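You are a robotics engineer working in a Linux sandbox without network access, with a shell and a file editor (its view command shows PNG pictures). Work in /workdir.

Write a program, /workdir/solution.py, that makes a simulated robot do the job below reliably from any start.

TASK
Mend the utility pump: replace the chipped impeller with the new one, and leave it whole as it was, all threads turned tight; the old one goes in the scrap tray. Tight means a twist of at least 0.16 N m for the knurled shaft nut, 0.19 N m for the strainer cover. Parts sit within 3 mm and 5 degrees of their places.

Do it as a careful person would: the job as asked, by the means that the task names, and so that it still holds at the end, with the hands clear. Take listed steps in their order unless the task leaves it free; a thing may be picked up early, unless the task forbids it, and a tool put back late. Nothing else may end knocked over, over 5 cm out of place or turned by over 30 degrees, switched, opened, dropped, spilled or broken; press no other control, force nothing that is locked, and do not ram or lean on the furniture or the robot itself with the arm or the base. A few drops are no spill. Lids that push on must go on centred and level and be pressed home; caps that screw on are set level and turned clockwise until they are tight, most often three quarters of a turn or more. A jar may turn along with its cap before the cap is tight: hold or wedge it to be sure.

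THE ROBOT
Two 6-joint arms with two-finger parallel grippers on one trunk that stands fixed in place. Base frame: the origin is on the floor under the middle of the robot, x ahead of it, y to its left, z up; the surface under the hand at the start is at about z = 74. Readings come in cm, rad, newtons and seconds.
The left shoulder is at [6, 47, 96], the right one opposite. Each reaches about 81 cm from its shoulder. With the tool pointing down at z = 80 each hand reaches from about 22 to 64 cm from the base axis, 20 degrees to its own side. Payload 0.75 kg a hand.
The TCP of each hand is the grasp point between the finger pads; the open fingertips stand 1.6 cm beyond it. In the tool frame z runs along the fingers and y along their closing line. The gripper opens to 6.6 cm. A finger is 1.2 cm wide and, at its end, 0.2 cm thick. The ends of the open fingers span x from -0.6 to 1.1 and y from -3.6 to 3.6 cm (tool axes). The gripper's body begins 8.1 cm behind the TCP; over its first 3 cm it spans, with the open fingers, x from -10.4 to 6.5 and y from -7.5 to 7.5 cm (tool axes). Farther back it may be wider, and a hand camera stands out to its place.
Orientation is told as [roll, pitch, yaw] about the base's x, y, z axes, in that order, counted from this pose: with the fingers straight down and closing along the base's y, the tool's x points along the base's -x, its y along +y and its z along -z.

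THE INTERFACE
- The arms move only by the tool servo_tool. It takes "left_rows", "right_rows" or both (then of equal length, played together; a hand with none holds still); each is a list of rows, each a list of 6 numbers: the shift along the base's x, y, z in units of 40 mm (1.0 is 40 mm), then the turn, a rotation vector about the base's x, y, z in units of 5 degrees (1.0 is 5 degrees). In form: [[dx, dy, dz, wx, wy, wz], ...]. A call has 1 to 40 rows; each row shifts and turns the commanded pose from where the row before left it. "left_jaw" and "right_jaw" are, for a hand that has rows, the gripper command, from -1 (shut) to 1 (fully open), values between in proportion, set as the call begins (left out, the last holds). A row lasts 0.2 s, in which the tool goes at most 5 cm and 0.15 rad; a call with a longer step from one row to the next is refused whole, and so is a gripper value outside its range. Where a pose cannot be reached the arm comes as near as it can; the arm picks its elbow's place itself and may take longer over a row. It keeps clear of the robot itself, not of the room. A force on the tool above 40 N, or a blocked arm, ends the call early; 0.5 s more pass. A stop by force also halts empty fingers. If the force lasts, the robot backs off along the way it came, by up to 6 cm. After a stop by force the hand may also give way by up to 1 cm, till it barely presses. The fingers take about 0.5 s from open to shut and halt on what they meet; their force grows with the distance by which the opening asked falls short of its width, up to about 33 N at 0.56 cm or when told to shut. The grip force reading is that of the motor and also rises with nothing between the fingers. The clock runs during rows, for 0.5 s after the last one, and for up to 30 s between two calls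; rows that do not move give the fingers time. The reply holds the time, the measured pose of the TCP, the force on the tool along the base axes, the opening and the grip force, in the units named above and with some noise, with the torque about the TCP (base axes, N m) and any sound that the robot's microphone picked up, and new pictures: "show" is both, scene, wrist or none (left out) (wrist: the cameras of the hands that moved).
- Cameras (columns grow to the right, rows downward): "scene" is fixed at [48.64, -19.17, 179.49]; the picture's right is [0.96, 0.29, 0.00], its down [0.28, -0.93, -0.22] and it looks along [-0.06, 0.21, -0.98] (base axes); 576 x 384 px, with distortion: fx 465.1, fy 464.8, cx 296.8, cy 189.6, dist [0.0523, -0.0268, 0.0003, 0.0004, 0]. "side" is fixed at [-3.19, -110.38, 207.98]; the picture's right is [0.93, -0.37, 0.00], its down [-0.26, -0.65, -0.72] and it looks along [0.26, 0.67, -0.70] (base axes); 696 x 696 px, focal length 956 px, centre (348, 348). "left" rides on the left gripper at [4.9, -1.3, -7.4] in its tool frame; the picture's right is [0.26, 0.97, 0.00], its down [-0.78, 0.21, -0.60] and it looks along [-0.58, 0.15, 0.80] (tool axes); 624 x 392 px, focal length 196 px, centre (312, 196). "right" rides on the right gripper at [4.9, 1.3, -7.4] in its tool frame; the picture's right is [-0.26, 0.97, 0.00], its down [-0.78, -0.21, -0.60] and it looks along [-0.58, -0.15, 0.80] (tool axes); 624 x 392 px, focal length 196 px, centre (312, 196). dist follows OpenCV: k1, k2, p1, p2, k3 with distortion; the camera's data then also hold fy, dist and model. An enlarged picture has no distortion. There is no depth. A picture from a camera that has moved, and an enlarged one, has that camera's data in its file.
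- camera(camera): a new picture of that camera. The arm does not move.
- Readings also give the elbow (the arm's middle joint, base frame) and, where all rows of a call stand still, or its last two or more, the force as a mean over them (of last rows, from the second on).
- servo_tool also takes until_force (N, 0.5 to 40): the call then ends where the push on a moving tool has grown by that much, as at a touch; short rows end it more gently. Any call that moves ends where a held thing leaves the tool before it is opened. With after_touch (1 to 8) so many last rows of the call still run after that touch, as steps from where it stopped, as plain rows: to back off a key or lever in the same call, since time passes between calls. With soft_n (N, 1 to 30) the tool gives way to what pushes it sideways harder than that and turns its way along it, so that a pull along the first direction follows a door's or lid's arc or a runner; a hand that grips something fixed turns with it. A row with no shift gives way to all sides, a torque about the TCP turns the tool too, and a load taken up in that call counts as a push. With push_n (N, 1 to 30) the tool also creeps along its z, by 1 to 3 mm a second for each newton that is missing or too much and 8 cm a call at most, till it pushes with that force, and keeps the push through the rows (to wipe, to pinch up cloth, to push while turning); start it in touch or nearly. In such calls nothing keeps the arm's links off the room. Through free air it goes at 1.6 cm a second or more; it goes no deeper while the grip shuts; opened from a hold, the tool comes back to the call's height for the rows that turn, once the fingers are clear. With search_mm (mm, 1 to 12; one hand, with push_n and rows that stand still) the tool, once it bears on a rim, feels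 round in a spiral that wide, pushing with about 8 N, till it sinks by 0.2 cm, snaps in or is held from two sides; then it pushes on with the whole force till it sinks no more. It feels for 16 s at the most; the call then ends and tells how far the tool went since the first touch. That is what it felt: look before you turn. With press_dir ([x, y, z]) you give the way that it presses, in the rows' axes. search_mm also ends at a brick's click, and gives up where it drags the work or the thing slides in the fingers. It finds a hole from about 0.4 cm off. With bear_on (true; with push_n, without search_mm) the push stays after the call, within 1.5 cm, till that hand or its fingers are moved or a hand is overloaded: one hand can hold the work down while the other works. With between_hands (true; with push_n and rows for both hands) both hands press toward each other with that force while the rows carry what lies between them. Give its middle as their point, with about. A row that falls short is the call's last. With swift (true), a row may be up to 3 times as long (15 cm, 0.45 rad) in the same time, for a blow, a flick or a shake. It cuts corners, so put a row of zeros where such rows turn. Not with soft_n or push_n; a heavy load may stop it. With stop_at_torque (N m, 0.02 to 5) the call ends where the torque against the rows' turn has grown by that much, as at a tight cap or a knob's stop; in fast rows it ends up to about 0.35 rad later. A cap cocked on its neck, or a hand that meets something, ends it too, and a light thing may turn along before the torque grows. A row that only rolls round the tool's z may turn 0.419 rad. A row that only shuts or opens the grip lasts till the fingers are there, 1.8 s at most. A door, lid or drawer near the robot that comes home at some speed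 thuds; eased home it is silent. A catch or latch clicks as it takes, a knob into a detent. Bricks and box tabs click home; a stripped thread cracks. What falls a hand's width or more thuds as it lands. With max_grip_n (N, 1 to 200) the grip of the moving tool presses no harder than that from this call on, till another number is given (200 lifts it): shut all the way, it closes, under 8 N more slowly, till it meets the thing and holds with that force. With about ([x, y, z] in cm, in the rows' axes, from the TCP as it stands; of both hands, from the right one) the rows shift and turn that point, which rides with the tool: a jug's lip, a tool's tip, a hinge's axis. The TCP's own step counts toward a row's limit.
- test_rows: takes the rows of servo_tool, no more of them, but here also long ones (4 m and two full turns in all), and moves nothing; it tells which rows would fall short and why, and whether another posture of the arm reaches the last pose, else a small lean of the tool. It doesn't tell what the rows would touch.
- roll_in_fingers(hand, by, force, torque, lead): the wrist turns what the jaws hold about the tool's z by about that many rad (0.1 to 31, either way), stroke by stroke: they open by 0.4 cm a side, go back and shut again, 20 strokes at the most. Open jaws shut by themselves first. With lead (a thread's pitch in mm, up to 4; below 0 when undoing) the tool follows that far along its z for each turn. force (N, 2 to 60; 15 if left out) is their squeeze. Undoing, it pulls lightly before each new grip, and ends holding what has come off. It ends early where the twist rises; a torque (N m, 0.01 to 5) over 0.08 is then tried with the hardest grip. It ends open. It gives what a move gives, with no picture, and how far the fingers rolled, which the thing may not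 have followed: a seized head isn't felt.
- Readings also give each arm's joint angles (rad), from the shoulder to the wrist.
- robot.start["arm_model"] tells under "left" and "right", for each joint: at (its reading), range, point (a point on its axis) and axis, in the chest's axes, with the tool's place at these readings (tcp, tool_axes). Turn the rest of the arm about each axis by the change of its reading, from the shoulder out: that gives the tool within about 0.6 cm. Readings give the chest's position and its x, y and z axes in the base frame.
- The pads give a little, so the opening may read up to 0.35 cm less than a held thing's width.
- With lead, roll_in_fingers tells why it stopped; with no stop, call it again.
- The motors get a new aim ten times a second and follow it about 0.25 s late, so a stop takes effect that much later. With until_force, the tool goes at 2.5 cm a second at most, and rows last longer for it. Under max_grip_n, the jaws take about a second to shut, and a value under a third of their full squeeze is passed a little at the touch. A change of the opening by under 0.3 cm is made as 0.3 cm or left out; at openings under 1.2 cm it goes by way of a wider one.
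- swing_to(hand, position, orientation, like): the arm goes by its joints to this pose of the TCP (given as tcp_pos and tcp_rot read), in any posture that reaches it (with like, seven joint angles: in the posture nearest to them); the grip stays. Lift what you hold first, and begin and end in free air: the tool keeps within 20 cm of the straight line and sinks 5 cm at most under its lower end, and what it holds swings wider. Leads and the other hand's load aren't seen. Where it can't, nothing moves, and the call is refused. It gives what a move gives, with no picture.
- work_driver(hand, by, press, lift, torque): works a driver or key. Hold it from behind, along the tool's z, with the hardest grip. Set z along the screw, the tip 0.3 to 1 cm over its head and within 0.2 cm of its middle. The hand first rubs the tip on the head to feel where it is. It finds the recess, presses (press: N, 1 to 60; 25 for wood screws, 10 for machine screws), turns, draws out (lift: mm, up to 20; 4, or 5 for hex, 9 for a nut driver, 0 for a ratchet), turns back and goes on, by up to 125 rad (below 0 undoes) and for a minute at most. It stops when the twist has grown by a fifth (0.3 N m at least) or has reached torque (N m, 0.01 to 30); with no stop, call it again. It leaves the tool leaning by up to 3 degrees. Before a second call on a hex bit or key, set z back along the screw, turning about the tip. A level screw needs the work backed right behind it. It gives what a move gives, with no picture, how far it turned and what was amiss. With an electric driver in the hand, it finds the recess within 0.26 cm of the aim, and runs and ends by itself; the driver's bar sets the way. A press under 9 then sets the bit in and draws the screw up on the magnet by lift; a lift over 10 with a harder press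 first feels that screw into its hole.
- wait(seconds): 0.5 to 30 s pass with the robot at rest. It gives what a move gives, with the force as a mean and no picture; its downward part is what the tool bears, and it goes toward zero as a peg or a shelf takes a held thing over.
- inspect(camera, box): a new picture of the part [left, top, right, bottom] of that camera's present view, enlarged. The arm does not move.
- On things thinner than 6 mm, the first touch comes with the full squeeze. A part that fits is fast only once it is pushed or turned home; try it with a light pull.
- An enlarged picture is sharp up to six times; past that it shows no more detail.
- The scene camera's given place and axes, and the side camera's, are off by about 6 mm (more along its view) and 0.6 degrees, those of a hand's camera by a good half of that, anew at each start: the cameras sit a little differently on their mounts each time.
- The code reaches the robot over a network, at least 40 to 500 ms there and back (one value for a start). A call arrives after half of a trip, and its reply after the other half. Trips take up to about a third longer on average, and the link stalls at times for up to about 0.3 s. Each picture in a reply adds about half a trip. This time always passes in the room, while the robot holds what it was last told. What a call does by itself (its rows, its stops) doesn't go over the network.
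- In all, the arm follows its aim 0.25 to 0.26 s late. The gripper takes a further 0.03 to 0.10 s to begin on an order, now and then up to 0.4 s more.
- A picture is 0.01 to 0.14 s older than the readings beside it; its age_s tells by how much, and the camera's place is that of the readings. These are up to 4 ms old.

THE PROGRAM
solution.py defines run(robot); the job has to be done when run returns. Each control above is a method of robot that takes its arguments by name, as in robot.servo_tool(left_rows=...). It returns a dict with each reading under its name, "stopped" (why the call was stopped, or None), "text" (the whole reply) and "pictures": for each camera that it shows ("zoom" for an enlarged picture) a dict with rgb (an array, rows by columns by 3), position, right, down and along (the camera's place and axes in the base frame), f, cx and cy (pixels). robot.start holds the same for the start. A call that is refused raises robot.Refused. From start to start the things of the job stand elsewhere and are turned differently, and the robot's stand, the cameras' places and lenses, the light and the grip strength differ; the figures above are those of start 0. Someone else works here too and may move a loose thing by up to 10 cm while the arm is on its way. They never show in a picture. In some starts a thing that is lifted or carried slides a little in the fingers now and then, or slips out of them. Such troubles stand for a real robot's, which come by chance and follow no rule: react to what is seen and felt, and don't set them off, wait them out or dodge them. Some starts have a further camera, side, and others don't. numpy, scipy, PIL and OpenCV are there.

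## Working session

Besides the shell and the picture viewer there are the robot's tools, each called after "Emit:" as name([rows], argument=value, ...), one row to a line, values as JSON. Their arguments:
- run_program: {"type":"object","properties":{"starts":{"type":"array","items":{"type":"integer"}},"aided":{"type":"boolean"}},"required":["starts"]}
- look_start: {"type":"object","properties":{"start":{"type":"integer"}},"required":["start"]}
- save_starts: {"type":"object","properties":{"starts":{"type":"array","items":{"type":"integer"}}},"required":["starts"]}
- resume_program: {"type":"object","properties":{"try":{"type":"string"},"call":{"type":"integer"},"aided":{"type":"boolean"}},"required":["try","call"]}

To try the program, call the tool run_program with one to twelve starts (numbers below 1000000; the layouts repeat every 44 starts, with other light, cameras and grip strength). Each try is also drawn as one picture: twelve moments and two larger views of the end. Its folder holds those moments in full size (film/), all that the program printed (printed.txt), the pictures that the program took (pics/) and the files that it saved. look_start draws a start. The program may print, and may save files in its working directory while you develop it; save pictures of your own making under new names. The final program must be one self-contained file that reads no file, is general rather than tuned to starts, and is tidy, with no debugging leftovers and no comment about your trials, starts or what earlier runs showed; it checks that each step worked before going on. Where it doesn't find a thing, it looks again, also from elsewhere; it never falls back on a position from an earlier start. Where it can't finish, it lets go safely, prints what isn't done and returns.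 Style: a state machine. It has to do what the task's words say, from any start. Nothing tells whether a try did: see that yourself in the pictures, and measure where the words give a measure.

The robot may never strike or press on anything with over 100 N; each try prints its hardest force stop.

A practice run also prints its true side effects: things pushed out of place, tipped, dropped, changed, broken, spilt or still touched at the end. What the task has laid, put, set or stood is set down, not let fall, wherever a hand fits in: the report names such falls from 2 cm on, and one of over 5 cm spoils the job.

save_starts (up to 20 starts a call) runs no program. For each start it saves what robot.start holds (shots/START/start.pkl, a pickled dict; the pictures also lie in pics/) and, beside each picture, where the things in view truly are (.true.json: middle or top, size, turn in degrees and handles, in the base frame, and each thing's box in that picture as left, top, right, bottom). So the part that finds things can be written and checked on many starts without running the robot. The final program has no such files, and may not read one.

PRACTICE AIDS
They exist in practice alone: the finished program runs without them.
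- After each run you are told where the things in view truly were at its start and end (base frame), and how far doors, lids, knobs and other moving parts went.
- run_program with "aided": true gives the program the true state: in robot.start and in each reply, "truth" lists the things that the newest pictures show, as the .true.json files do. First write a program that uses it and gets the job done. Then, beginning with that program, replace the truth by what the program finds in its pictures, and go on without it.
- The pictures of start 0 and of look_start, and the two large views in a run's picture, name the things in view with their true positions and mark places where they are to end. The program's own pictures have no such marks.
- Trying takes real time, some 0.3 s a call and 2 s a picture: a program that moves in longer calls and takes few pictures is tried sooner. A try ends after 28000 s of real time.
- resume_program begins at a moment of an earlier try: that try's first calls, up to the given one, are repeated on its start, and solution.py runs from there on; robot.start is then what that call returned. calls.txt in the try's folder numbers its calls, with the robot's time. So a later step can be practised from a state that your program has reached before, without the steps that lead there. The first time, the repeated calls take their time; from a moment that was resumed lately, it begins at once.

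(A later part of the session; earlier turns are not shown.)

```bash
cd /workdir && cat src/a_geom.py src/b_view.py src/c_shapes.py
```

```text
import itertools
import re
from collections import Counter
from dataclasses import dataclass

import cv2
import numpy as np
from scipy.spatial.transform import Rotation

UP = np.array([0.0, 0.0, 1.0])
DOWN = np.diag([-1.0, 1.0, -1.0])           # tool axes with the fingers straight down
DEG = np.pi / 180


# ---------------------------------------------------------------- geometry

def turn(vector):
    return Rotation.from_rotvec(vector).as_matrix()


def spin(angle):
    return turn(UP * angle)


def rotvec(R):
    return Rotation.from_matrix(R).as_rotvec()


def unit(v):
    return v / np.linalg.norm(v, axis=-1, keepdims=True)


def size(v):
    return float(np.linalg.norm(v))


def wrap(angle, period=2 * np.pi):
    return (angle + period / 2) % period - period / 2


def swing(a, b):
    """The rotation vector that takes direction a to direction b by the shortest way."""
    axis = np.cross(a, b)
    return axis / max(size(axis), 1e-12) * np.arctan2(size(axis), a @ b)


class Pose:
    """A place p and axes R; a @ b chains poses, pose(points) maps points."""

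    def __init__(self, p=(0, 0, 0), R=np.eye(3)):
        self.p, self.R = np.array(p, float), np.array(R, float)

    def __matmul__(self, other):
        return Pose(self(other.p), self.R @ other.R)

    def __call__(self, points):
        return np.asarray(points, float) @ self.R.T + self.p

    def inv(self):
        return Pose(-self.R.T @ self.p, self.R.T)

    def moved(self, shift=(0, 0, 0), rotation=(0, 0, 0), pivot=None):
        Q = turn(np.array(rotation, float))
        pivot = self.p if pivot is None else pivot
        return Pose(pivot + Q @ (self.p - pivot) + shift, Q @ self.R)

    def raised(self, dz):
        return self.moved(UP * dz)

    @property
    def yaw(self):
        return float(np.arctan2(self.R[1, 0] - self.R[0, 1], self.R[0, 0] + self.R[1, 1]))

    @property
    def tilt(self):
        return float(np.arccos(np.clip(self.R[2, 2], -1, 1)))


# ---------------------------------------------------------------- pictures and edge fitting

def level_grid(centre, half, step):
    s = np.arange(-half, half + step / 2, step)
    return np.stack(np.broadcast_arrays(s[:, None], s[None, :], 0.0), -1) + centre


class View:
    """A picture, its lens and the pose of its camera (x right, y down, z along)."""

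    def __init__(self, picture, pose=None):
        self.rgb = np.asarray(picture["rgb"], np.float32)
        self.height, self.width = self.rgb.shape[:2]
        self.f = np.array([picture["f"], picture.get("fy", picture["f"])])
        self.centre = np.array([picture["cx"], picture["cy"]])
        self.dist = picture.get("dist")
        axes = np.array([picture["right"], picture["down"], picture["along"]]).T
        self.pose = pose or Pose(picture["position"], turn(rotvec(axes)))
        self.clear = np.zeros((self.height, self.width), np.uint8)
        self.clear[3:-3, 3:-3] = 1
        self.cache = {}

    def distort(self, xy):
        if self.dist is None:
            return xy
        k1, k2, p1, p2, k3 = self.dist
        x, y = xy[..., 0], xy[..., 1]
        r2 = np.minimum(x * x + y * y, 2.0)
        k = 1 + r2 * (k1 + r2 * (k2 + r2 * k3))
        return np.stack([x * k + 2 * p1 * x * y + p2 * (r2 + 2 * x * x),
                         y * k + 2 * p2 * x * y + p1 * (r2 + 2 * y * y)], -1)

    def pixels(self, points):
        q = (np.asarray(points) - self.pose.p) @ self.pose.R
        return self.distort(q[..., :2] / np.maximum(q[..., 2:], 0.05)) * self.f + self.centre

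    def on_plane(self, point, z):
        """Where the line of sight through a point meets the level plane at height z."""
        ray = point - self.pose.p
        return self.pose.p + ray * (z - self.pose.p[2]) / ray[2]

    def hide(self, points):
        """Marks what lies behind the hull of these points as out of sight."""
        hull = cv2.convexHull(np.clip(self.pixels(points), -2e4, 2e4).astype(np.int32))
        cv2.fillConvexPoly(self.clear, hull, 0)

    def shows(self, u):
        column, row = np.moveaxis(np.clip(u, 0, [self.width - 1, self.height - 1]).astype(int), -1, 0)
        return self.clear[row, column] > 0

    def scale(self, point):
        """Pixels to a cm at this point."""
        return self.f[0] / max((point - self.pose.p) @ self.pose.R[:, 2], 1.0)

    def channel(self, name, blur=0.7):
        if (name, blur) not in self.cache:
            rgb = cv2.GaussianBlur(self.rgb, (0, 0), blur)
            r, g, b = np.moveaxis(rgb, 2, 0)
            total = r + g + b
            self.cache[name, blur] = {
                "light": lambda: total / 3,
                "shade": lambda: np.log(total / 3 + 20),
                "colour": lambda: np.log(rgb + 25),
                "warm": lambda: (r - b) / (total + 90),
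                "yellow": lambda: ((r + g) / 2 - b) / ((r + g) / 2 + 20),
                "red": lambda: (r - np.maximum(g, b)) / (r + 30),
            }[name]()
        return self.cache[name, blur]

    def sample(self, name, u, blur=0.7):
        channel = self.channel(name, blur)
        at = np.clip(u - 0.5, -1, 1e4).astype(np.float32).reshape(-1, u.shape[-2], 2)
        values = [cv2.remap(channel, rows, None, cv2.INTER_LINEAR, borderMode=cv2.BORDER_REPLICATE)
                  for rows in np.array_split(at, len(at) // 30000 + 1)]
        return np.concatenate(values).reshape(u.shape[:-1] + channel.shape[2:])

    def top_down(self, name, centre, half, step):
        """The channel on a level square round centre: its values, and which of them are in view."""
        u = self.pixels(level_grid(centre, half, step))
        blur = max(0.5, round(0.4 * step * self.scale(centre), 1))
        return self.sample(name, u, blur), self.shows(u)


class Edges:
    """Points on a thing's edges, in its own frame. Seen from above, the thing lies left of the tangents.

    sign is +1 where the channel is higher on the thing than beside it, -1 where lower, 0 for any change of colour.
    least is the smallest step in the channel that counts; lit leaves out edges that border on something dark.
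    """

    def __init__(self, points, tangents, channel="colour", sign=0, least=0.05, lit=False):
        self.points, self.tangents = points, tangents
        self.channel, self.sign, self.least, self.lit = channel, sign, least, lit

    def contrast(self, step):
        return step * self.sign if self.sign else np.linalg.norm(step, axis=-1)


def line(a, b, n):
    a, b = np.array(a, float), np.array(b, float)
    return a + (b - a) * ((np.arange(n) + 0.5) / n)[:, None], np.tile(unit(b - a), (n, 1))


def arc(radius, z, n, middle=0.0, half=np.pi, centre=(0, 0)):
    a = middle + half * (2 * (np.arange(n) + 0.5) / n - 1)
    outward = np.c_[np.cos(a), np.sin(a), np.zeros(n)]
    return radius * outward + [*centre, z], np.cross(UP, outward)


def joined(parts):
    return tuple(np.concatenate(column) for column in zip(*parts))


def all_round(n, *parts):
    """Edges repeated n times round the z axis."""
    points, tangents = joined(parts)
    return joined([(points @ Q.T, tangents @ Q.T) for Q in turn(np.outer(np.arange(n) * 2 * np.pi / n, UP))])


def project_edges(view, points, tangents):
    """Edge points in the picture, with the picture's outward normals."""
    u = view.pixels(points)
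    t = view.pixels(points + 0.01 * tangents) - u
    return u, np.stack([-t[..., 1], t[..., 0]], -1) / (np.linalg.norm(t, axis=-1, keepdims=True) + 1e-9)


def well_lit(view, *places):
    dark = 0.27 * np.percentile(view.channel("light")[::4, ::4], 85)
    return np.min([view.sample("light", u) for u in places], axis=0) > dark


def match_edges(view, edges, pose, reach, grain=1.0):
    """Searches across each edge point for the step in the picture: which were found, where, and the normals."""
    u, n = project_edges(view, pose(edges.points), edges.tangents @ pose.R.T)
    s = grain * np.arange(-reach - 1.5, reach + 1.51, 0.5)
    side = grain * np.c_[-n[:, 1], n[:, 0]]
    profile = sum(view.sample(edges.channel, u[:, None] + s[:, None] * n[:, None] + o * side[:, None], 0.7 * grain)
                  for o in (-1, 0, 1)) / 3
    step, s = edges.contrast(profile[:, :-4] - profile[:, 4:]), s[2:-2]
    k = (step * (1 - 0.4 * (s / s[-1]) ** 2)).argmax(1)
    rows = np.arange(len(u))
    for _ in range(2):
        k = np.clip(k, 1, len(s) - 2)
        k = k - 1 + np.stack([step[rows, k + i] for i in (-1, 0, 1)]).argmax(0)
    found = (k > 0) & (k < len(s) - 1)
    k = np.clip(k, 1, len(s) - 2)
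    a, b, c = (step[rows, k + i] for i in (-1, 0, 1))
    at = u + n * (s[k] + grain * np.clip(0.25 * (a - c) / (a - 2 * b + c - 1e-9), -0.5, 0.5))[:, None]
    found &= (b > edges.least) & view.shows(at)
    if edges.lit:
        found &= well_lit(view, at + 3 * n, at - 3 * n)
    return found, at, n


def best_poses(view, shape, guess, shifts, turns, gap, pivot=None, keep=1):
    """Of all these shifts and turns of a guess, those that best lay the thing's edges on steps gap pixels wide."""
    turned = [guess.moved(rotation=w, pivot=pivot) for w in turns]
    shifts = np.array(shifts, float)[:, None, None]
    score = 0.0
    for edges in shape(guess.inv()(view.pose.p)):
        points = shifts + np.array([T(edges.points) for T in turned])
        u, n = project_edges(view, points, np.array([edges.tangents @ T.R.T for T in turned]))
        inner, outer = u - gap * n, u + gap * n
        step = edges.contrast(view.sample(edges.channel, inner, gap / 2) - view.sample(edges.channel, outer, gap / 2))
        usable = view.shows(u) & (well_lit(view, inner, outer) if edges.lit else True)
        score = score + (np.tanh(step / (4 * edges.least)) * usable).sum(-1)
    best = np.unravel_index(np.argsort(-score, axis=None)[:keep], score.shape)
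    return [turned[j].moved(shifts[i, 0, 0]) for i, j in zip(*best)]


def lattice(half, step, *axes):
    """All sums of multiples of step along the axes, up to half each way."""
    s = step * np.arange(-round(half / step), round(half / step) + 1)
    return np.array(list(itertools.product(s, repeat=len(axes)))) @ np.array(axes, float)


class Fit:
    """A fitted pose, how many of each group's edge points agree with it or are in sight, and its standard errors."""

    def __init__(self, pose, agree, seen, errors):
        self.pose, self.agree, self.seen, self.errors = pose, np.array(agree), np.array(seen), errors
        self.count = int(self.agree.sum())
        self.share = self.count / max(self.seen.sum(), 1)


def fit_edges(view, shape, pose, sigma, reaches, prior=None, pivot=None, noise=0.5, grain=1.0):
    """Moves a rigid thing until its edges lie on those in the picture.

    shape(eye) gives the edges as seen from that point of the thing's frame. sigma holds how far the
    pose may differ from the prior in x, y, z (cm) and about x, y, z (rad), turning about pivot.
    reaches and noise count in units of grain pixels.
    """
    prior = prior or pose
    pivot = prior.p if pivot is None else pivot
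    anchor = prior.inv()(pivot)
    stiffness = np.diag(1 / np.square(sigma))
    for reach in reaches:
        groups = shape(pose.inv()(view.pose.p))
        matches = [match_edges(view, edges, pose, reach, grain) for edges in groups]
        points, at, n = joined([(e.points[f], a[f], m[f]) for e, (f, a, m) in zip(groups, matches)])
        width = grain * max(noise, reach / 4)
        for _ in range(5):
            P, centre = pose(points), pose(anchor)
            u = view.pixels(P)
            miss = ((at - u) * n).sum(1)
            slope = np.stack([((view.pixels(P + 0.01 * e) - u) * n).sum(1) / 0.01 for e in np.eye(3)], 1)
            A = np.c_[slope, np.cross(P - centre, slope)]
            weight = 1 / (1 + (miss / width) ** 2) ** 2 / (2 * width) ** 2
            off = np.r_[centre - pivot, rotvec(pose.R @ prior.R.T)]
            normal = A.T @ (A * weight[:, None]) + stiffness
            d = np.linalg.solve(normal, A.T @ (weight * miss) - stiffness @ off)
            pose = pose.moved(d[:3], d[3:], centre)
    places = [view.pixels(pose(edges.points)) for edges in groups]
    agree = [np.sum(f & (np.abs(((a - u) * m).sum(1)) < 2 * noise * grain)) for u, (f, a, m) in zip(places, matches)]
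    return Fit(pose, agree, [view.shows(u).sum() for u in places], np.sqrt(np.diag(np.linalg.inv(normal))))


# ---------------------------------------------------------------- the things, in cm

TABLE_Z = 74.0
BOARD_Z = 75.4
BOARD_HALF = np.array([11.5, 27.0])
FLANGE = np.array([2.0, 0.0, 11.8])         # the middle of the pump's flange, from the middle of the board's top
FLANGE_RADIUS = 5.49
HEX_TOP, SHAFT_TOP = 2.05, 3.3              # above the flange
TRAY_FLOOR = 0.4
FINGER_TIP = 1.6


def box_outline(eye, half, bottom, top, n, *looks):
    """The outline of a box: the lower edges of the sides that face the eye, the upper edges of the others."""
    corners = half * np.array([[1, -1], [1, 1], [-1, 1], [-1, -1]])
    groups = []
    for a, b in zip(corners, np.roll(corners, -1, 0)):
        outward = (a + b) / 2
        z = bottom if (eye[:2] - outward) @ outward > 0 else top
        groups.append(Edges(*line([*a, z], [*b, z], n), *looks))
    return groups


def board_shape(eye):
    return box_outline(eye, BOARD_HALF, TABLE_Z - BOARD_Z, 0.0, 50, "warm", 1, 0.012, True)


def tray_shape(eye):
    return box_outline(eye, np.array([6.0, 6.0]), 0.0, 2.6, 20, "red", 1, 0.08)


def pump_shape(eye):
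    """The dark flange and its four bright screws."""
    return [Edges(*arc(FLANGE_RADIUS, 0, 96), "shade", -1, 0.12),
            Edges(*all_round(4, arc(0.286, 0.24, 8, centre=(3.352, 3.352))), "shade", 1, 0.1)]


def cover_shape(eye):
    """The ring of slots, where the knob doesn't hide it, and the knob's top."""
    z, a, b, w = 4.35, 2.6, 3.79, 0.12
    points, tangents = all_round(24, line([a + 0.2, -w, z], [b - 0.1, -w, z], 2), line([b, -w, z], [b, w, z], 1),
                                 line([b - 0.1, w, z], [a + 0.2, w, z], 2), line([a, w, z], [a, -w, z], 1))
    past_knob = points + (eye - points) * (6.2 - z) / (eye[2] - z)
    seen = np.hypot(*past_knob[:, :2].T) > 2.1
    return [Edges(points[seen], tangents[seen], "shade", -1, 0.06), Edges(*arc(2.05, 6.2, 36))]


def nut_shape(eye):
    """The top face, the mouth of the bore and the near side of the foot."""
    return [Edges(*arc(1.085, 1.37, 48)), Edges(*arc(0.513, 1.37, 24)), Edges(*arc(0.432, 1.28, 24)),
            Edges(*arc(1.09, 0.17, 20, np.arctan2(eye[1], eye[0]), 0.8))]


def impeller_shape(eye):
    """The tops of the six vanes, one by one, then the rim, the hub and its hexagonal bore."""
    turns = [spin((12 + 60 * k) * DEG) for k in range(6)]
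    vanes = [Edges(*joined([line(Q @ [1.1, y, 1.33], Q @ [2.65, y, 1.33], 7) for y in (-0.784, -0.568)])) for Q in turns]
    return vanes + [Edges(*arc(2.7, 0.33, 60)), Edges(*arc(1.1, 1.48, 30)),
                    Edges(*all_round(6, line([0.28, 0.617, 1.48], [-0.28, 0.617, 1.48], 5)))]


def finger_shape(opening):
    """The outline of both fingertips in the tool's frame, as the hand's camera sees it."""
    def shape(eye):
        groups = []
        for s in (-1, 1):
            near, far = (np.array([x, 0.04 + s * opening / 2, FINGER_TIP]) for x in (0.82, -0.18))
            outer = near + [0, s * 0.15, 0]
            path = [outer + 1.2 * np.array([0.195, s * 0.46, -1]), outer, near, far, far + [-0.33, s * 0.085, -1]][::s]
            sides = [line(a, b, 16) for a, b in zip(path, path[1:]) if size(a - b) > 0.5]
            groups.append(Edges(*joined(sides), "light", -1, 8))
        return groups
    return shape


def finger_hulls(opening):
    """The corners of a hull round each finger, in the tool's frame."""
    sections = [(FINGER_TIP + 0.05, -0.22, 0.87, 0.02, 0.2), (-4.0, -2.0, 2.1, 0.4, 3.2), (-7.0, -2.8, 2.1, 0.4, 3.8)]
    return [[(x, s * (opening / 2 + y), z) for z, x0, x1, y0, y1 in sections for x in (x0, x1) for y in (y0, y1)]
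            for s in (-1, 1)]


@dataclass(eq=False)
class Thread:
    lead: float         # cm a turn
    mouth: float        # height of the part's foot above the flange where the thread begins
    rim: float          # the same where it rests on top instead of entering
    play: float         # how far off the axis it may be and still enter
    twist: float        # N m that count as tight


@dataclass(eq=False)
class Thing:
    """A loose thing. Its frame lies in the middle of its foot."""
    name: str
    shape: object
    radius: float
    height: float
    period: float       # its looks repeat after this turn; 0 for a round thing
    rings: tuple        # radius, half width, height and way (1 round, -1 spokewise) of the edges that give it away
    channel: str        # where its colour stands out, and at which height
    face: float
    width: float = 0    # the opening that holds it, and the one to come down with
    gape: float = 0
    pinch: float = 0    # the height at which the pads take it, and how far from the tool's axis
    ahead: float = 0
    seat: float = 0     # height of its foot above the flange when it is home
    thread: Thread = None

    def hull(self, pose, margin=0.0):
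        return pose(np.concatenate([arc(self.radius + margin, z, 12)[0] for z in (0, min(self.height, self.face + 0.6))]))


IMPELLER_RINGS = (2.7, 0.16, 0.33, 1), (0.66, 0.14, 1.48, 1)
COVER = Thing("strainer cover", cover_shape, 4.2, 6.2, 15 * DEG, ((3.2, 0.6, 4.35, -1),), None, 4.35,
              4.12, 5.8, 5.3, 0.05, 0.0, Thread(0.4, 0.6, 1.0, 0.35, 0.19))
NUT = Thing("shaft nut", nut_shape, 1.13, 1.35, 0, ((1.09, 0.13, 1.35, 1), (0.47, 0.13, 1.35, 1)), "yellow", 0.95,
            2.12, 3.6, 1.0, 0.1, 2.3, Thread(0.125, 3.1, SHAFT_TOP, 0.2, 0.16))
OLD = Thing("chipped impeller", impeller_shape, 2.85, 1.3, 60 * DEG, IMPELLER_RINGS, "red", 0.7, 5.48, 6.6, 0.95, 0.3, 1.0)
NEW = Thing("new impeller", impeller_shape, 2.85, 1.3, 60 * DEG, IMPELLER_RINGS, "yellow", 0.7, 5.48, 6.6, 0.95, 0.3, 1.0)
TRAY = Thing("scrap tray", tray_shape, 6.5, 2.6, 90 * DEG, (), "red", 1.5)


# ---------------------------------------------------------------- finding things in pictures

def offsets(radius, step):
    """The places of a filter's cells, as complex numbers in cm."""
    s = step * np.arange(-int(radius / step), int(radius / step) + 1)
    return s[:, None] + 1j * s[None, :]


def filtered(values, kernel):
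    return cv2.filter2D(values.astype(np.float32), -1, (kernel / np.abs(kernel).sum()).astype(np.float32))


def blob_map(view, thing, centre, half, step):
    """By how much a disc at each place is higher in the thing's channel than nearly all of what lies round it."""
    values, shown = view.top_down(thing.channel, centre + UP * thing.face, half, step)
    radius = thing.radius
    d = offsets(1.9 * radius + 0.6, step)
    around = [filtered(values * shown, np.abs(d - (1.4 * radius + 0.4) * np.exp(1j * a)) < 0.4 * radius)
              for a in np.arange(8) * np.pi / 4]
    return filtered(values * shown, np.abs(d) < 0.85 * radius) - np.maximum(np.sort(around, axis=0)[-2], 0)


def ring_map(view, thing, centre, half, step):
    """How well the edges round each place run like the thing's rings."""
    scores = []
    for radius, width, z, way in thing.rings:
        values, shown = view.top_down("colour", centre + UP * z, half, step)
        gx, gy = np.gradient(values, step, axis=(0, 1))
        stripes = shown * ((gx + 1j * gy) ** 2).mean(-1) / ((gx * gx + gy * gy).mean(-1) + 0.06)
        d = offsets(radius + width, step)
        ring = way * np.exp(2j * np.angle(d)) * (np.abs(np.abs(d) - radius) < width)
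        scores.append((filtered(stripes.real, ring.real) + filtered(stripes.imag, ring.imag)) * 2 / np.pi)
    return (np.min(scores, axis=0) + np.mean(scores, axis=0)) / 2


def likely_places(view, thing, centre, half):
    """Where on the level of centre, and within half cm of it, the thing's foot may stand; the likeliest first."""
    places = []
    cues = [(ring_map, 0.12, 0.2)] * bool(thing.rings) + [(blob_map, max(0.2, thing.radius / 8), 0.04)] * bool(thing.channel)
    for cue, step, least in cues:
        score = cue(view, thing, centre, half + thing.radius, step)
        grid = level_grid(centre, half + thing.radius, step)
        score[np.abs(grid - centre).max(-1) > half] = 0
        for _ in range(3):
            if score.max() > least:
                peak = grid[np.unravel_index(score.argmax(), score.shape)]
                score[np.linalg.norm(grid - peak, axis=-1) < 1.5 * thing.radius] = 0
                places += [peak] * all(size(peak - place) > 0.5 for place in places)
    return places


def fit_thing(view, thing, guess, doubt, depth=0.5, tilt=2 * DEG):
    """The thing's best fit within about doubt cm of the guess; a poor one is sought again more finely."""
    fit = fit_near(view, thing, guess, doubt, depth, tilt)
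    if fit.share < 0.62:
        fit = max(fit, fit_near(view, thing, Pose(fit.pose.p, guess.R), doubt / 2, depth, tilt), key=lambda fit: fit.count)
    return fit


def fit_tilted(view, thing, guess, doubt, depth):
    """The best fit of a thing that may lie tilted any way."""
    tilts = [angle * way for angle, n in ((1e-3, 1), (16 * DEG, 6), (32 * DEG, 10)) for way in arc(1, 0, n)[0]]
    best = None
    for tilt in tilts:
        fit = fit_near(view, thing, guess.moved(rotation=tilt, pivot=guess([0, 0, thing.face])), doubt, depth, 10 * DEG)
        best = fit if best is None or fit.count > best.count else best
        if best.share > 0.75:
            break
    return best


def fit_near(view, thing, guess, doubt, depth, tilt):
    middle = guess([0, 0, thing.face])
    scale, ray = view.scale(middle), middle - view.pose.p
    step = max(doubt / 7, 0.7 / scale)
    yaws = np.arange(-0.5, 0.5, 1 / 15) * thing.period if thing.period else [0.0]
    shifts = lattice(doubt, step, *view.pose.R.T[:2])[:, None] + lattice(depth, step * size(ray) / thing.radius, unit(ray))
    starts = best_poses(view, thing.shape, guess, shifts.reshape(-1, 3), [guess.R[:, 2] * yaw for yaw in yaws],
                        max(1.5, 0.7 * step * scale), middle, keep=4)
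    fits = [fit_edges(view, thing.shape, start, [doubt, doubt, depth, tilt, tilt, 0.3], [7, 5, 3, 2, 2], start, middle,
                      grain=max(1.0, round(scale / 40, 1))) for start in starts]
    return max(fits, key=lambda fit: fit.count)


def is_like(view, thing, fit):
    """Tells things of like shape apart by their colour: the two impellers, and the tray from the board's corner."""
    u = view.pixels(fit.pose(arc(0.67 * thing.radius, 0.4, 40)[0]))
    red, yellow = (view.sample(name, u) for name in ("red", "yellow"))
    if thing.shape is impeller_shape:
        return (np.median(red) < 0.33 * np.median(yellow)) == (thing is NEW)
    return thing is not TRAY or np.percentile(red, 70) > 0.2


def fit_pump(view, guess, doubt):
    scale = view.scale(guess.p)
    step = max(doubt / 8, 0.7 / scale)
    start, = best_poses(view, pump_shape, guess, lattice(doubt, step, *view.pose.R.T[:2]), [np.zeros(3)], max(1.5, step * scale))
    return fit_edges(view, pump_shape, start, [doubt, doubt, 0.4, 0.3 * DEG, 0.3 * DEG, 3 * DEG], [7, 5, 3, 2, 2], guess)


def find_board(view):
    """The board's fit in a picture of the whole bench."""
    bench = np.array([42.0, 0.0, BOARD_Z]), 70, 1.0
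    values, grid = view.top_down("warm", *bench)[0], level_grid(*bench)
    maps = {}
    for yaw in np.arange(-45, 46, 5) * DEG:
        d = offsets(36, 1.0) * np.exp(-1j * yaw)
        out = np.maximum(np.abs(d.real) - BOARD_HALF[0], np.abs(d.imag) - BOARD_HALF[1])
        inner, outer = np.abs(out + 2) < 2, np.abs(out - 2) < 2
        maps[yaw] = filtered(values, inner / inner.sum() - outer / outer.sum())[40:-40, 30:-30]
    yaw = max(maps, key=lambda yaw: maps[yaw].max())
    guess = Pose(grid[40:-40, 30:-30][np.unravel_index(maps[yaw].argmax(), maps[yaw].shape)], spin(yaw))
    return fit_edges(view, board_shape, guess, [3, 3, 0.01, 1e-4, 1e-4, 0.1], [10, 6, 4, 3, 3], noise=1.0)


def fit_board(view, board, pivot, lost):
    """Where the board seems to be in a hand's view; lost means that the hand's error isn't known yet."""
    sigma = [1.5] * 3 + [4 * DEG] * 3 if lost else [0.6] * 3 + [1.2 * DEG] * 3
    guesses = [board]
    if lost:
        turns = lattice(10 * DEG, 2 * DEG, *np.eye(3))
        guesses = best_poses(view, board_shape, board, [np.zeros(3)], turns, 5, view.pose.p, keep=4)
    fits = [fit_edges(view, board_shape, guess, sigma, [12, 8, 5, 3, 2, 2], board, pivot, 0.35) for guess in guesses]
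    return max(fits, key=lambda fit: fit.count)


def nominal_mount(side):
    s = 1 if side == "left" else -1
    axes = [[s * 0.257, 0.9665, 0], [-0.775, s * 0.2055, -0.5975], [-0.577, s * 0.153, 0.802]]
    return Pose([4.86, -s * 1.28, -7.4], turn(rotvec(np.array(axes).T)))


def find_mount(picture, side, opening):
    """The pose of a hand's camera in the tool's frame, from where it sees the fingertips; None if it doesn't."""
    mount = nominal_mount(side)
    view, shape = View(picture, mount), finger_shape(opening)
    k = view.f[0] / 200
    guess, = best_poses(view, shape, Pose(), lattice(1.08, 0.12, *mount.R.T), [np.zeros(3)], 1.5 * k)
    fit = fit_edges(view, shape, guess, [0.4] * 3 + [0.35 * DEG] * 3, [4 * k, 3 * k, 1.5 * k, k, 2], Pose(), mount.p, 0.7)
    return fit.pose.inv() @ mount if np.all(fit.agree > 0.6 * fit.seen) else None
```

```bash
cd /workdir && cat src/e_hand.py
```

```text
# ---------------------------------------------------------------- cameras and hands

PAD_DEPTH = 1.0         # how far beyond the TCP the pads take a part
STROKE = 5.48           # the wrist's turn between two grips
ROWS = 40               # in one call
ROOMY = 2.0             # reach to spare on the way from place to place
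DEAD_BAND = np.array([0.4, 0.4, 0.7])       # how far from its command a free hand may come to rest


class Setback(Exception):
    """A step didn't work."""


class Dropped(Setback):
    def __init__(self, part, place):
        super().__init__(f"the {part.name} has left the fingers")
        self.part, self.place = part, place


def tool_pose(p, yaw, lean=(0, 0, 0)):
    """The pose of a tool that points down, is turned by yaw and then leant by a rotation vector."""
    return Pose(p, turn(np.array(lean, float)) @ spin(yaw) @ DOWN)


def pad_point(part):
    return np.array([part.ahead, 0.04, PAD_DEPTH])


def grasp_pose(part, foot, yaw, lean=0.0):
    """The tool's pose round a part that stands at foot; it leans back about the fingers' closing line."""
    R = spin(yaw) @ turn([0, -lean, 0]) @ DOWN
    return Pose(foot + UP * (part.pinch + 0.4 * np.sin(lean)) - R @ pad_point(part), R)


def gripper_points(opening):
    """Points on the outside of the fingers, the body and the camera, in the tool's frame."""
    fingers = [(0.3 + x * (0.55 + 0.25 * d), opening / 2 + 0.25 + 0.46 * d, FINGER_TIP - d)
               for d in (0, 1, 2.5, 4, 6) for x in (-1, 0, 1)]
    body = [(x, y, -8.1) for x, y in ((2.3, 7.5), (-2.3, 7.5), (0, 7.5), (-3, 4), (-7, 2.9), (-10.4, 2.9), (-10.4, 0))]
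    half = np.array(fingers + body + [(6.5, 0, -6.2), (6.2, 2.8, -6.2), (3.5, 3.5, -6.2)])
    return np.r_[half, half * [1, -1, 1]]


def clearance(points, posts):
    """How far points stay from upright posts, given as rows of x, y, radius and top."""
    across = np.linalg.norm(points[..., None, :2] - posts[:, :2], axis=-1) - posts[:, 2]
    return np.maximum(across, points[..., None, 2] - posts[:, 3]).min(axis=(-1, -2))


class Link:
    """The robot, with its newest readings."""

    def __init__(self, robot):
        self.robot, self.start, self.readings = robot, robot.start, dict(robot.start)

    def call(self, control, **arguments):
        reply = getattr(self.robot, control)(**arguments)
        self.readings.update(reply)
        return reply


class Camera:
    def __init__(self, link, name):
        self.link, self.name = link, name

    def placed(self, picture):
        return View(picture)

    def zoom(self, box):
        return self.link.call("inspect", camera=self.name, box=[int(round(b)) for b in box])["pictures"]["zoom"]

    def view(self, points=None):
        """A new picture; given points, it is enlarged as far as it holds them."""
        if points is not None:
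            whole = self.placed(self.link.start["pictures"][self.name])
            frame, u = np.array([whole.width, whole.height]), np.clip(whole.pixels(points), 0, [whole.width, whole.height])
            reach = frame * max((np.ptp(u, axis=0) / frame).max() / 2, 1 / 12)
            if reach[0] < 0.45 * frame[0]:
                middle = np.clip((u.min(0) + u.max(0)) / 2, reach, frame - reach)
                return self.placed(self.zoom([*(middle - reach), *(middle + reach)]))
        return self.placed(self.link.call("camera", camera=self.name)["pictures"][self.name])


class Hand(Camera):
    """One arm. Poses are true ones: the readings are corrected by what the hand's camera sees of the board."""

    def __init__(self, link, side):
        super().__init__(link, side)
        model = link.start["arm_model"][side]
        chest = Pose(link.start["chest position"], np.array(link.start["chest axes"]).T)
        self.shoulder, elbow, wrist = chest(np.array(model["point"])[[1, 3, 5]])
        self.upper_arm, self.forearm = size(elbow - self.shoulder), size(wrist - elbow)
        self.droop = np.arccos(unit(elbow - self.shoulder)[2]) + model["range"][1][1] - model["at"][1] - 0.03
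        self.length = size(chest(model["tcp"]) - wrist)
        self.home = tool_pose(self.shoulder + [24, 0, 8], 0)
        self.mount = nominal_mount(side)
        self.offset, self.twist, self.lost = np.zeros(3), np.eye(3), True
        self.aim, self.adrift = self.read, False        # the commanded pose; a pushing call shifts it unseen
        self.load, self.grip = None, None               # the part in the fingers and its pose in the tool's frame

    def value(self, name):
        return self.link.readings[f"{self.name}_{name}"]

    @property
    def read(self):
        return Pose(self.value("tcp_pos"), Rotation.from_euler("xyz", self.value("tcp_rot")).as_matrix() @ DOWN)

    @property
    def pose(self):
        return self.as_true(self.read)

    @property
    def opening(self):
        return self.value("gripper_width")

    def as_true(self, pose):
        return Pose(pose.p + self.offset, self.twist @ pose.R)

    def as_read(self, pose):
        return Pose(pose.p - self.offset, self.twist.T @ pose.R)

    # ---- seeing

    def placed(self, picture):
        view = View(picture, self.pose @ self.mount)
        for hull in finger_hulls(self.opening):
            view.hide(self.pose(hull))
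        return view

    def calibrate(self):
        width, height = self.link.start["pictures"][self.name]["rgb"].shape[1::-1]
        mount = find_mount(self.zoom([0.34 * width, 0.27 * height, 0.66 * width, 0.59 * height]), self.name, self.opening)
        self.mount = mount or self.mount
        return mount is not None

    def locate(self, board):
        """Corrects the hand's pose by the board's outline, if enough of it is in sight."""
        view = self.view()
        if self.load:
            view.hide(self.load.hull(self.pose @ self.grip, 0.2))
        fit = fit_board(view, board, self.pose.p, self.lost)
        if np.sum(fit.agree >= 8) < (3 if self.lost else 2) or fit.count < (60 if self.lost else 35):
            return False
        true = board @ fit.pose.inv() @ self.pose
        self.offset, self.twist, self.lost = true.p - self.read.p, true.R @ self.read.R.T, False
        return True

    def lookout(self, point, R, distance):
        """The tool pose with these axes from which a point is seen well clear of the fingers."""
        return self.eased(Pose(point - R @ self.mount(distance * np.array([0, -0.47, 0.88])), R), spare=ROOMY)

    # ---- reach

    def heading(self, p):
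        """The yaw that the tool has at p with its last joint in the middle."""
        return float(np.arctan2(*(p - self.shoulder)[1::-1]))

    def split(self, pose):
        """A tool pose's yaw, as the last joint can reach it, and its lean."""
        lean = swing(-UP, pose.R[:, 2])
        heading = self.heading(pose.p)
        return heading + wrap(Pose(R=turn(-lean) @ pose.R @ DOWN).yaw - heading), lean

    def slack(self, pose):
        """How many cm of reach the arm has to spare at this pose; the upper arm can droop only so far."""
        read = self.as_read(pose)
        wrist = read.p - self.length * read.R[:, 2] - self.shoulder
        out, up = size(wrist[:2]), wrist[2]
        pitch = min(np.arctan2(out, up), self.droop)
        return self.forearm - np.hypot(out - self.upper_arm * np.sin(pitch), up - self.upper_arm * np.cos(pitch))

    def eased(self, pose, point=(0, 0, 0), spare=1.1):
        """The pose, leant about a point of the tool toward the shoulder as far as the arm needs to reach it.

        An arm that has once been stretched fully can't be relied on to bend again, hence the reach to spare.
        """
        axis = np.cross(UP, unit((self.shoulder - pose.p) * [1, 1, 0]))
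        for _ in range(8):
            short = spare - self.slack(pose)
            if short < 0.02:
                break
            pose = pose.moved(rotation=axis * min(short / self.length, 0.1), pivot=pose(point))
        return pose

    def eased_aim(self, aim, spare):
        return self.as_read(self.eased(self.as_true(aim), spare=spare))

    def placing(self, foot, yaw):
        """The tool's pose that has the load stand level at foot, turned by yaw."""
        return self.eased(Pose(foot, spin(yaw)) @ self.grip.inv(), self.grip.p)

    def load_yaw(self, yaw):
        """The yaw of the level load when the tool has this one."""
        R = self.grip.R.T
        return yaw - Pose(R=turn(-swing(-UP, R[:, 2])) @ R @ DOWN).yaw

    def outline(self):
        points = gripper_points(self.opening)
        return np.r_[points, self.load.hull(self.grip)] if self.load else points

    # ---- moving

    def follow(self, aims, rest=0, opening=None, **options):
        """Runs through commanded poses, one a row; gives why the robot stopped early, if it did."""
        path = [self.aim, *(self.eased_aim(aim, 0.8) for aim in aims)]
        path += path[-1:] * rest
        rows = [[*((b.p - a.p) / 4), *(rotvec(b.R @ a.R.T) / (5 * DEG))] for a, b in zip(path, path[1:])]
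        if opening is not None:
            options[f"{self.name}_jaw"] = float(np.clip(opening / 3.3 - 1, -1, 1))
        for first in range(0, len(rows), ROWS):
            z, last = self.read.p[2], min(first + ROWS, len(rows))
            reply = self.link.call("servo_tool", **{f"{self.name}_rows": rows[first:last]}, **options)
            self.aim, stopped = path[last], reply["stopped"]
            if "push_n" in options:
                self.aim, self.adrift = self.aim.raised(self.read.p[2] - z), True
            cut = re.search(r"(?:stopped in|out of reach.*?) row (\d+)", reply["text"])
            if stopped or cut:
                k = min(first + int(cut[1]), last) if cut else last
                self.aim = self.read if "measured" in (stopped or "") else self.reached(path[k - 1], path[k])
                self.aim = self.aim if stopped else Pose(self.read.p, self.aim.R)
                return stopped
        return None

    def reached(self, a, b):
        """The pose on a row's line that lies nearest to the measured one."""
        row = np.r_[b.p - a.p, 20 * rotvec(b.R @ a.R.T)]
        got = np.r_[self.read.p - a.p, 20 * rotvec(self.read.R @ a.R.T)]
        row *= got @ row / max(row @ row, 1e-9)
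        return a.moved(row[:3], row[3:] / 20)

    def way(self, a, b, step):
        """Poses from a to b, at most step cm apart, that keep the last joint within its range."""
        (yaw0, lean0), (yaw1, lean1) = self.split(a), self.split(b)
        n = int(max(size(b.p - a.p) / step, (abs(yaw1 - yaw0) + size(lean1 - lean0)) / 0.13)) + 1
        return [tool_pose(a.p + s * (b.p - a.p), yaw0 + s * (yaw1 - yaw0), lean0 + s * (lean1 - lean0))
                for s in np.arange(1, n + 1) / n]

    def go(self, target, step=3.0, **options):
        """Moves through free air, where the measured pose tells about where the command lies."""
        if self.adrift:
            self.aim, self.adrift = Pose(self.read.p, self.aim.R), False
        stopped = self.follow(self.way(self.aim, self.as_read(target), step), 1, **options)
        self.aim = Pose(self.read.p + np.clip(self.aim.p - self.read.p, -DEAD_BAND, DEAD_BAND), self.aim.R)
        return stopped

    def nudge(self, shift=(0, 0, 0), rotation=(0, 0, 0), step=0.4, spare=0.0):
        return self.follow(self.way(self.aim, self.eased_aim(self.aim.moved(shift, rotation), spare), step), 1)

    def rise(self, height, step=1.0):
        """Goes straight up, however far below the hand its command lay."""
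        goal = self.pose.p + UP * height
        for _ in range(4):
            shift = goal - self.pose.p
            if shift[2] > 0.6:
                self.nudge([*(0.5 * shift[:2]), shift[2] + 0.4], step=step, spare=ROOMY)
                self.check_load()

    def level(self, target, angle=0.9 * DEG):
        """Leads the soft wrist into the target's orientation."""
        for _ in range(5):
            rotation = rotvec(target.R @ self.pose.R.T)
            if size(rotation) > angle:
                self.nudge(rotation=0.8 * rotation)

    def settle(self, target, point, across=0.1, along=0.18):
        """Leads a point of the tool to its target by adding what the soft arm falls short to the command.

        The joints stick and slip, so the tolerance widens from step to step, up to twice the given one.
        """
        lag, moved = self.aim.p - self.read.p, 1.0
        for k in range(20):
            shift, strain = target(point) - self.pose(point), self.aim.p - self.read.p - lag
            strained = size(strain[:2]) > 1.2 or abs(strain[2]) > 2.2
            widening = 2 if strained else np.clip(0.5 + k / 6, 1, 2)
            if size(shift[:2]) < widening * across and abs(shift[2]) < widening * along:
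                return True
            if strained:
                break
            dz = 0.0
            if abs(shift[2]) > 0.7 * along and (size(shift[:2]) < 0.3 or shift[2] < -2.2 or shift[2] > 0):
                dz = np.clip(0.7 * shift[2] + 0.12 * np.sign(shift[2]) * (moved < 0.02), -1.2, 1.2)
            z = self.pose.p[2]
            self.nudge([*(0.8 * shift[:2]), dz])
            moved = abs(self.pose.p[2] - z) if dz else 1.0
        return False

    def lower(self, foot, first=0.0, until=-1.0):
        """Steers the load down toward foot until it rests or is only until cm above it; gives its height there.

        first is how much higher it may meet something. The joints follow truly only while they keep moving
        one way, so the hand never pauses to correct sideways.
        """
        idle, friction = 0.0, [3.5]
        for _ in range(40):
            shift, z = foot - self.pose(self.grip.p), self.pose.p[2]
            if -shift[2] < until:
                break
            dz = np.clip(0.4 * (-shift[2] - first), 0.3, 1.2)
            self.nudge([*(0.7 * shift[:2] * (idle < 0.1)), -dz])
            self.check_load()
            sunk, force = z - self.pose.p[2], self.value("ft_force")[2]
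            idle, friction = (0.0, friction + [force]) if sunk > 0.6 * dz else (idle + dz - sunk, friction)
            if idle > 0.1 and force > np.median(friction) + 5.5 or idle > 2.4:
                self.nudge(UP * 0.3 * idle)
                break
        return self.pose(self.grip.p)[2] - foot[2]

    def roll(self, angle, rise=0.0, step=0.25, rest=1, **options):
        """Turns the last joint, counter-clockwise from above, and rises by so many cm meanwhile."""
        n, axis = int(abs(angle) / step) + 1, -self.aim.R[:, 2]
        aims = [self.aim.moved(UP * rise * s, axis * angle * s) for s in np.arange(1, n + 1) / n]
        try:
            return self.follow(aims, rest, **options)
        except self.link.robot.Refused:
            if step < 0.15:
                raise
            return self.roll(angle, rise, 0.14, rest, **options)

    def roll_to(self, yaw, **options):
        return self.roll(yaw - self.split(self.pose)[0], **options)

    def wiggle(self, force):
        """Turns the load to and fro while pulling it up with this force, or pressing it down with a negative one."""
        pivot = self.aim(self.grip.p)
        aims = [self.aim.moved(rotation=UP * 4.5 * DEG * np.sin(k * np.pi / 4), pivot=pivot) for k in range(1, 17)]
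        self.follow(aims, 1, push_n=abs(force), press_dir=[0, 0, np.sign(force)])
        self.check_load()

    def comes_away(self):
        """Whether the load follows a light pull."""
        z = self.pose.p[2]
        for rest in (3, 7):
            self.follow([self.eased_aim(self.aim, 1.4)], rest, push_n=3, press_dir=[0, 0, 1])
            if self.pose.p[2] - z > 0.45:
                return True
        return False

    def twist_step(self):
        """Turns a little clockwise and gives the torque against it."""
        self.roll(-2.2 * DEG, rest=2)
        return self.value("moment")[2]

    # ---- holding

    def grab(self, part, pose):
        """Shuts the fingers on a part that stands at pose, and tells whether they have it."""
        grip = self.pose.inv() @ pose
        self.follow([], 3, opening=0)
        if abs(self.opening - part.width) > 0.2:
            self.follow([], 3, opening=part.gape)
            return False
        self.load, self.grip = part, grip.moved([0, pad_point(part)[1] - grip([0, 0, part.pinch])[1], 0])
        return True

    def let_go(self, gape, rise=2.0):
        self.load = None
        if self.adrift:
            self.aim, self.adrift = Pose(self.read.p, self.aim.R), False
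        top = self.aim.raised(rise + max(self.read.p[2] - self.aim.p[2], 0))
        self.follow([self.aim] * 3 + self.way(self.aim, top, 1.0), 1, opening=gape)

    def check_load(self):
        if self.load and self.opening < self.load.width - 0.7:
            part, self.load = self.load, None
            raise Dropped(part, self.pose(self.grip.p))
```

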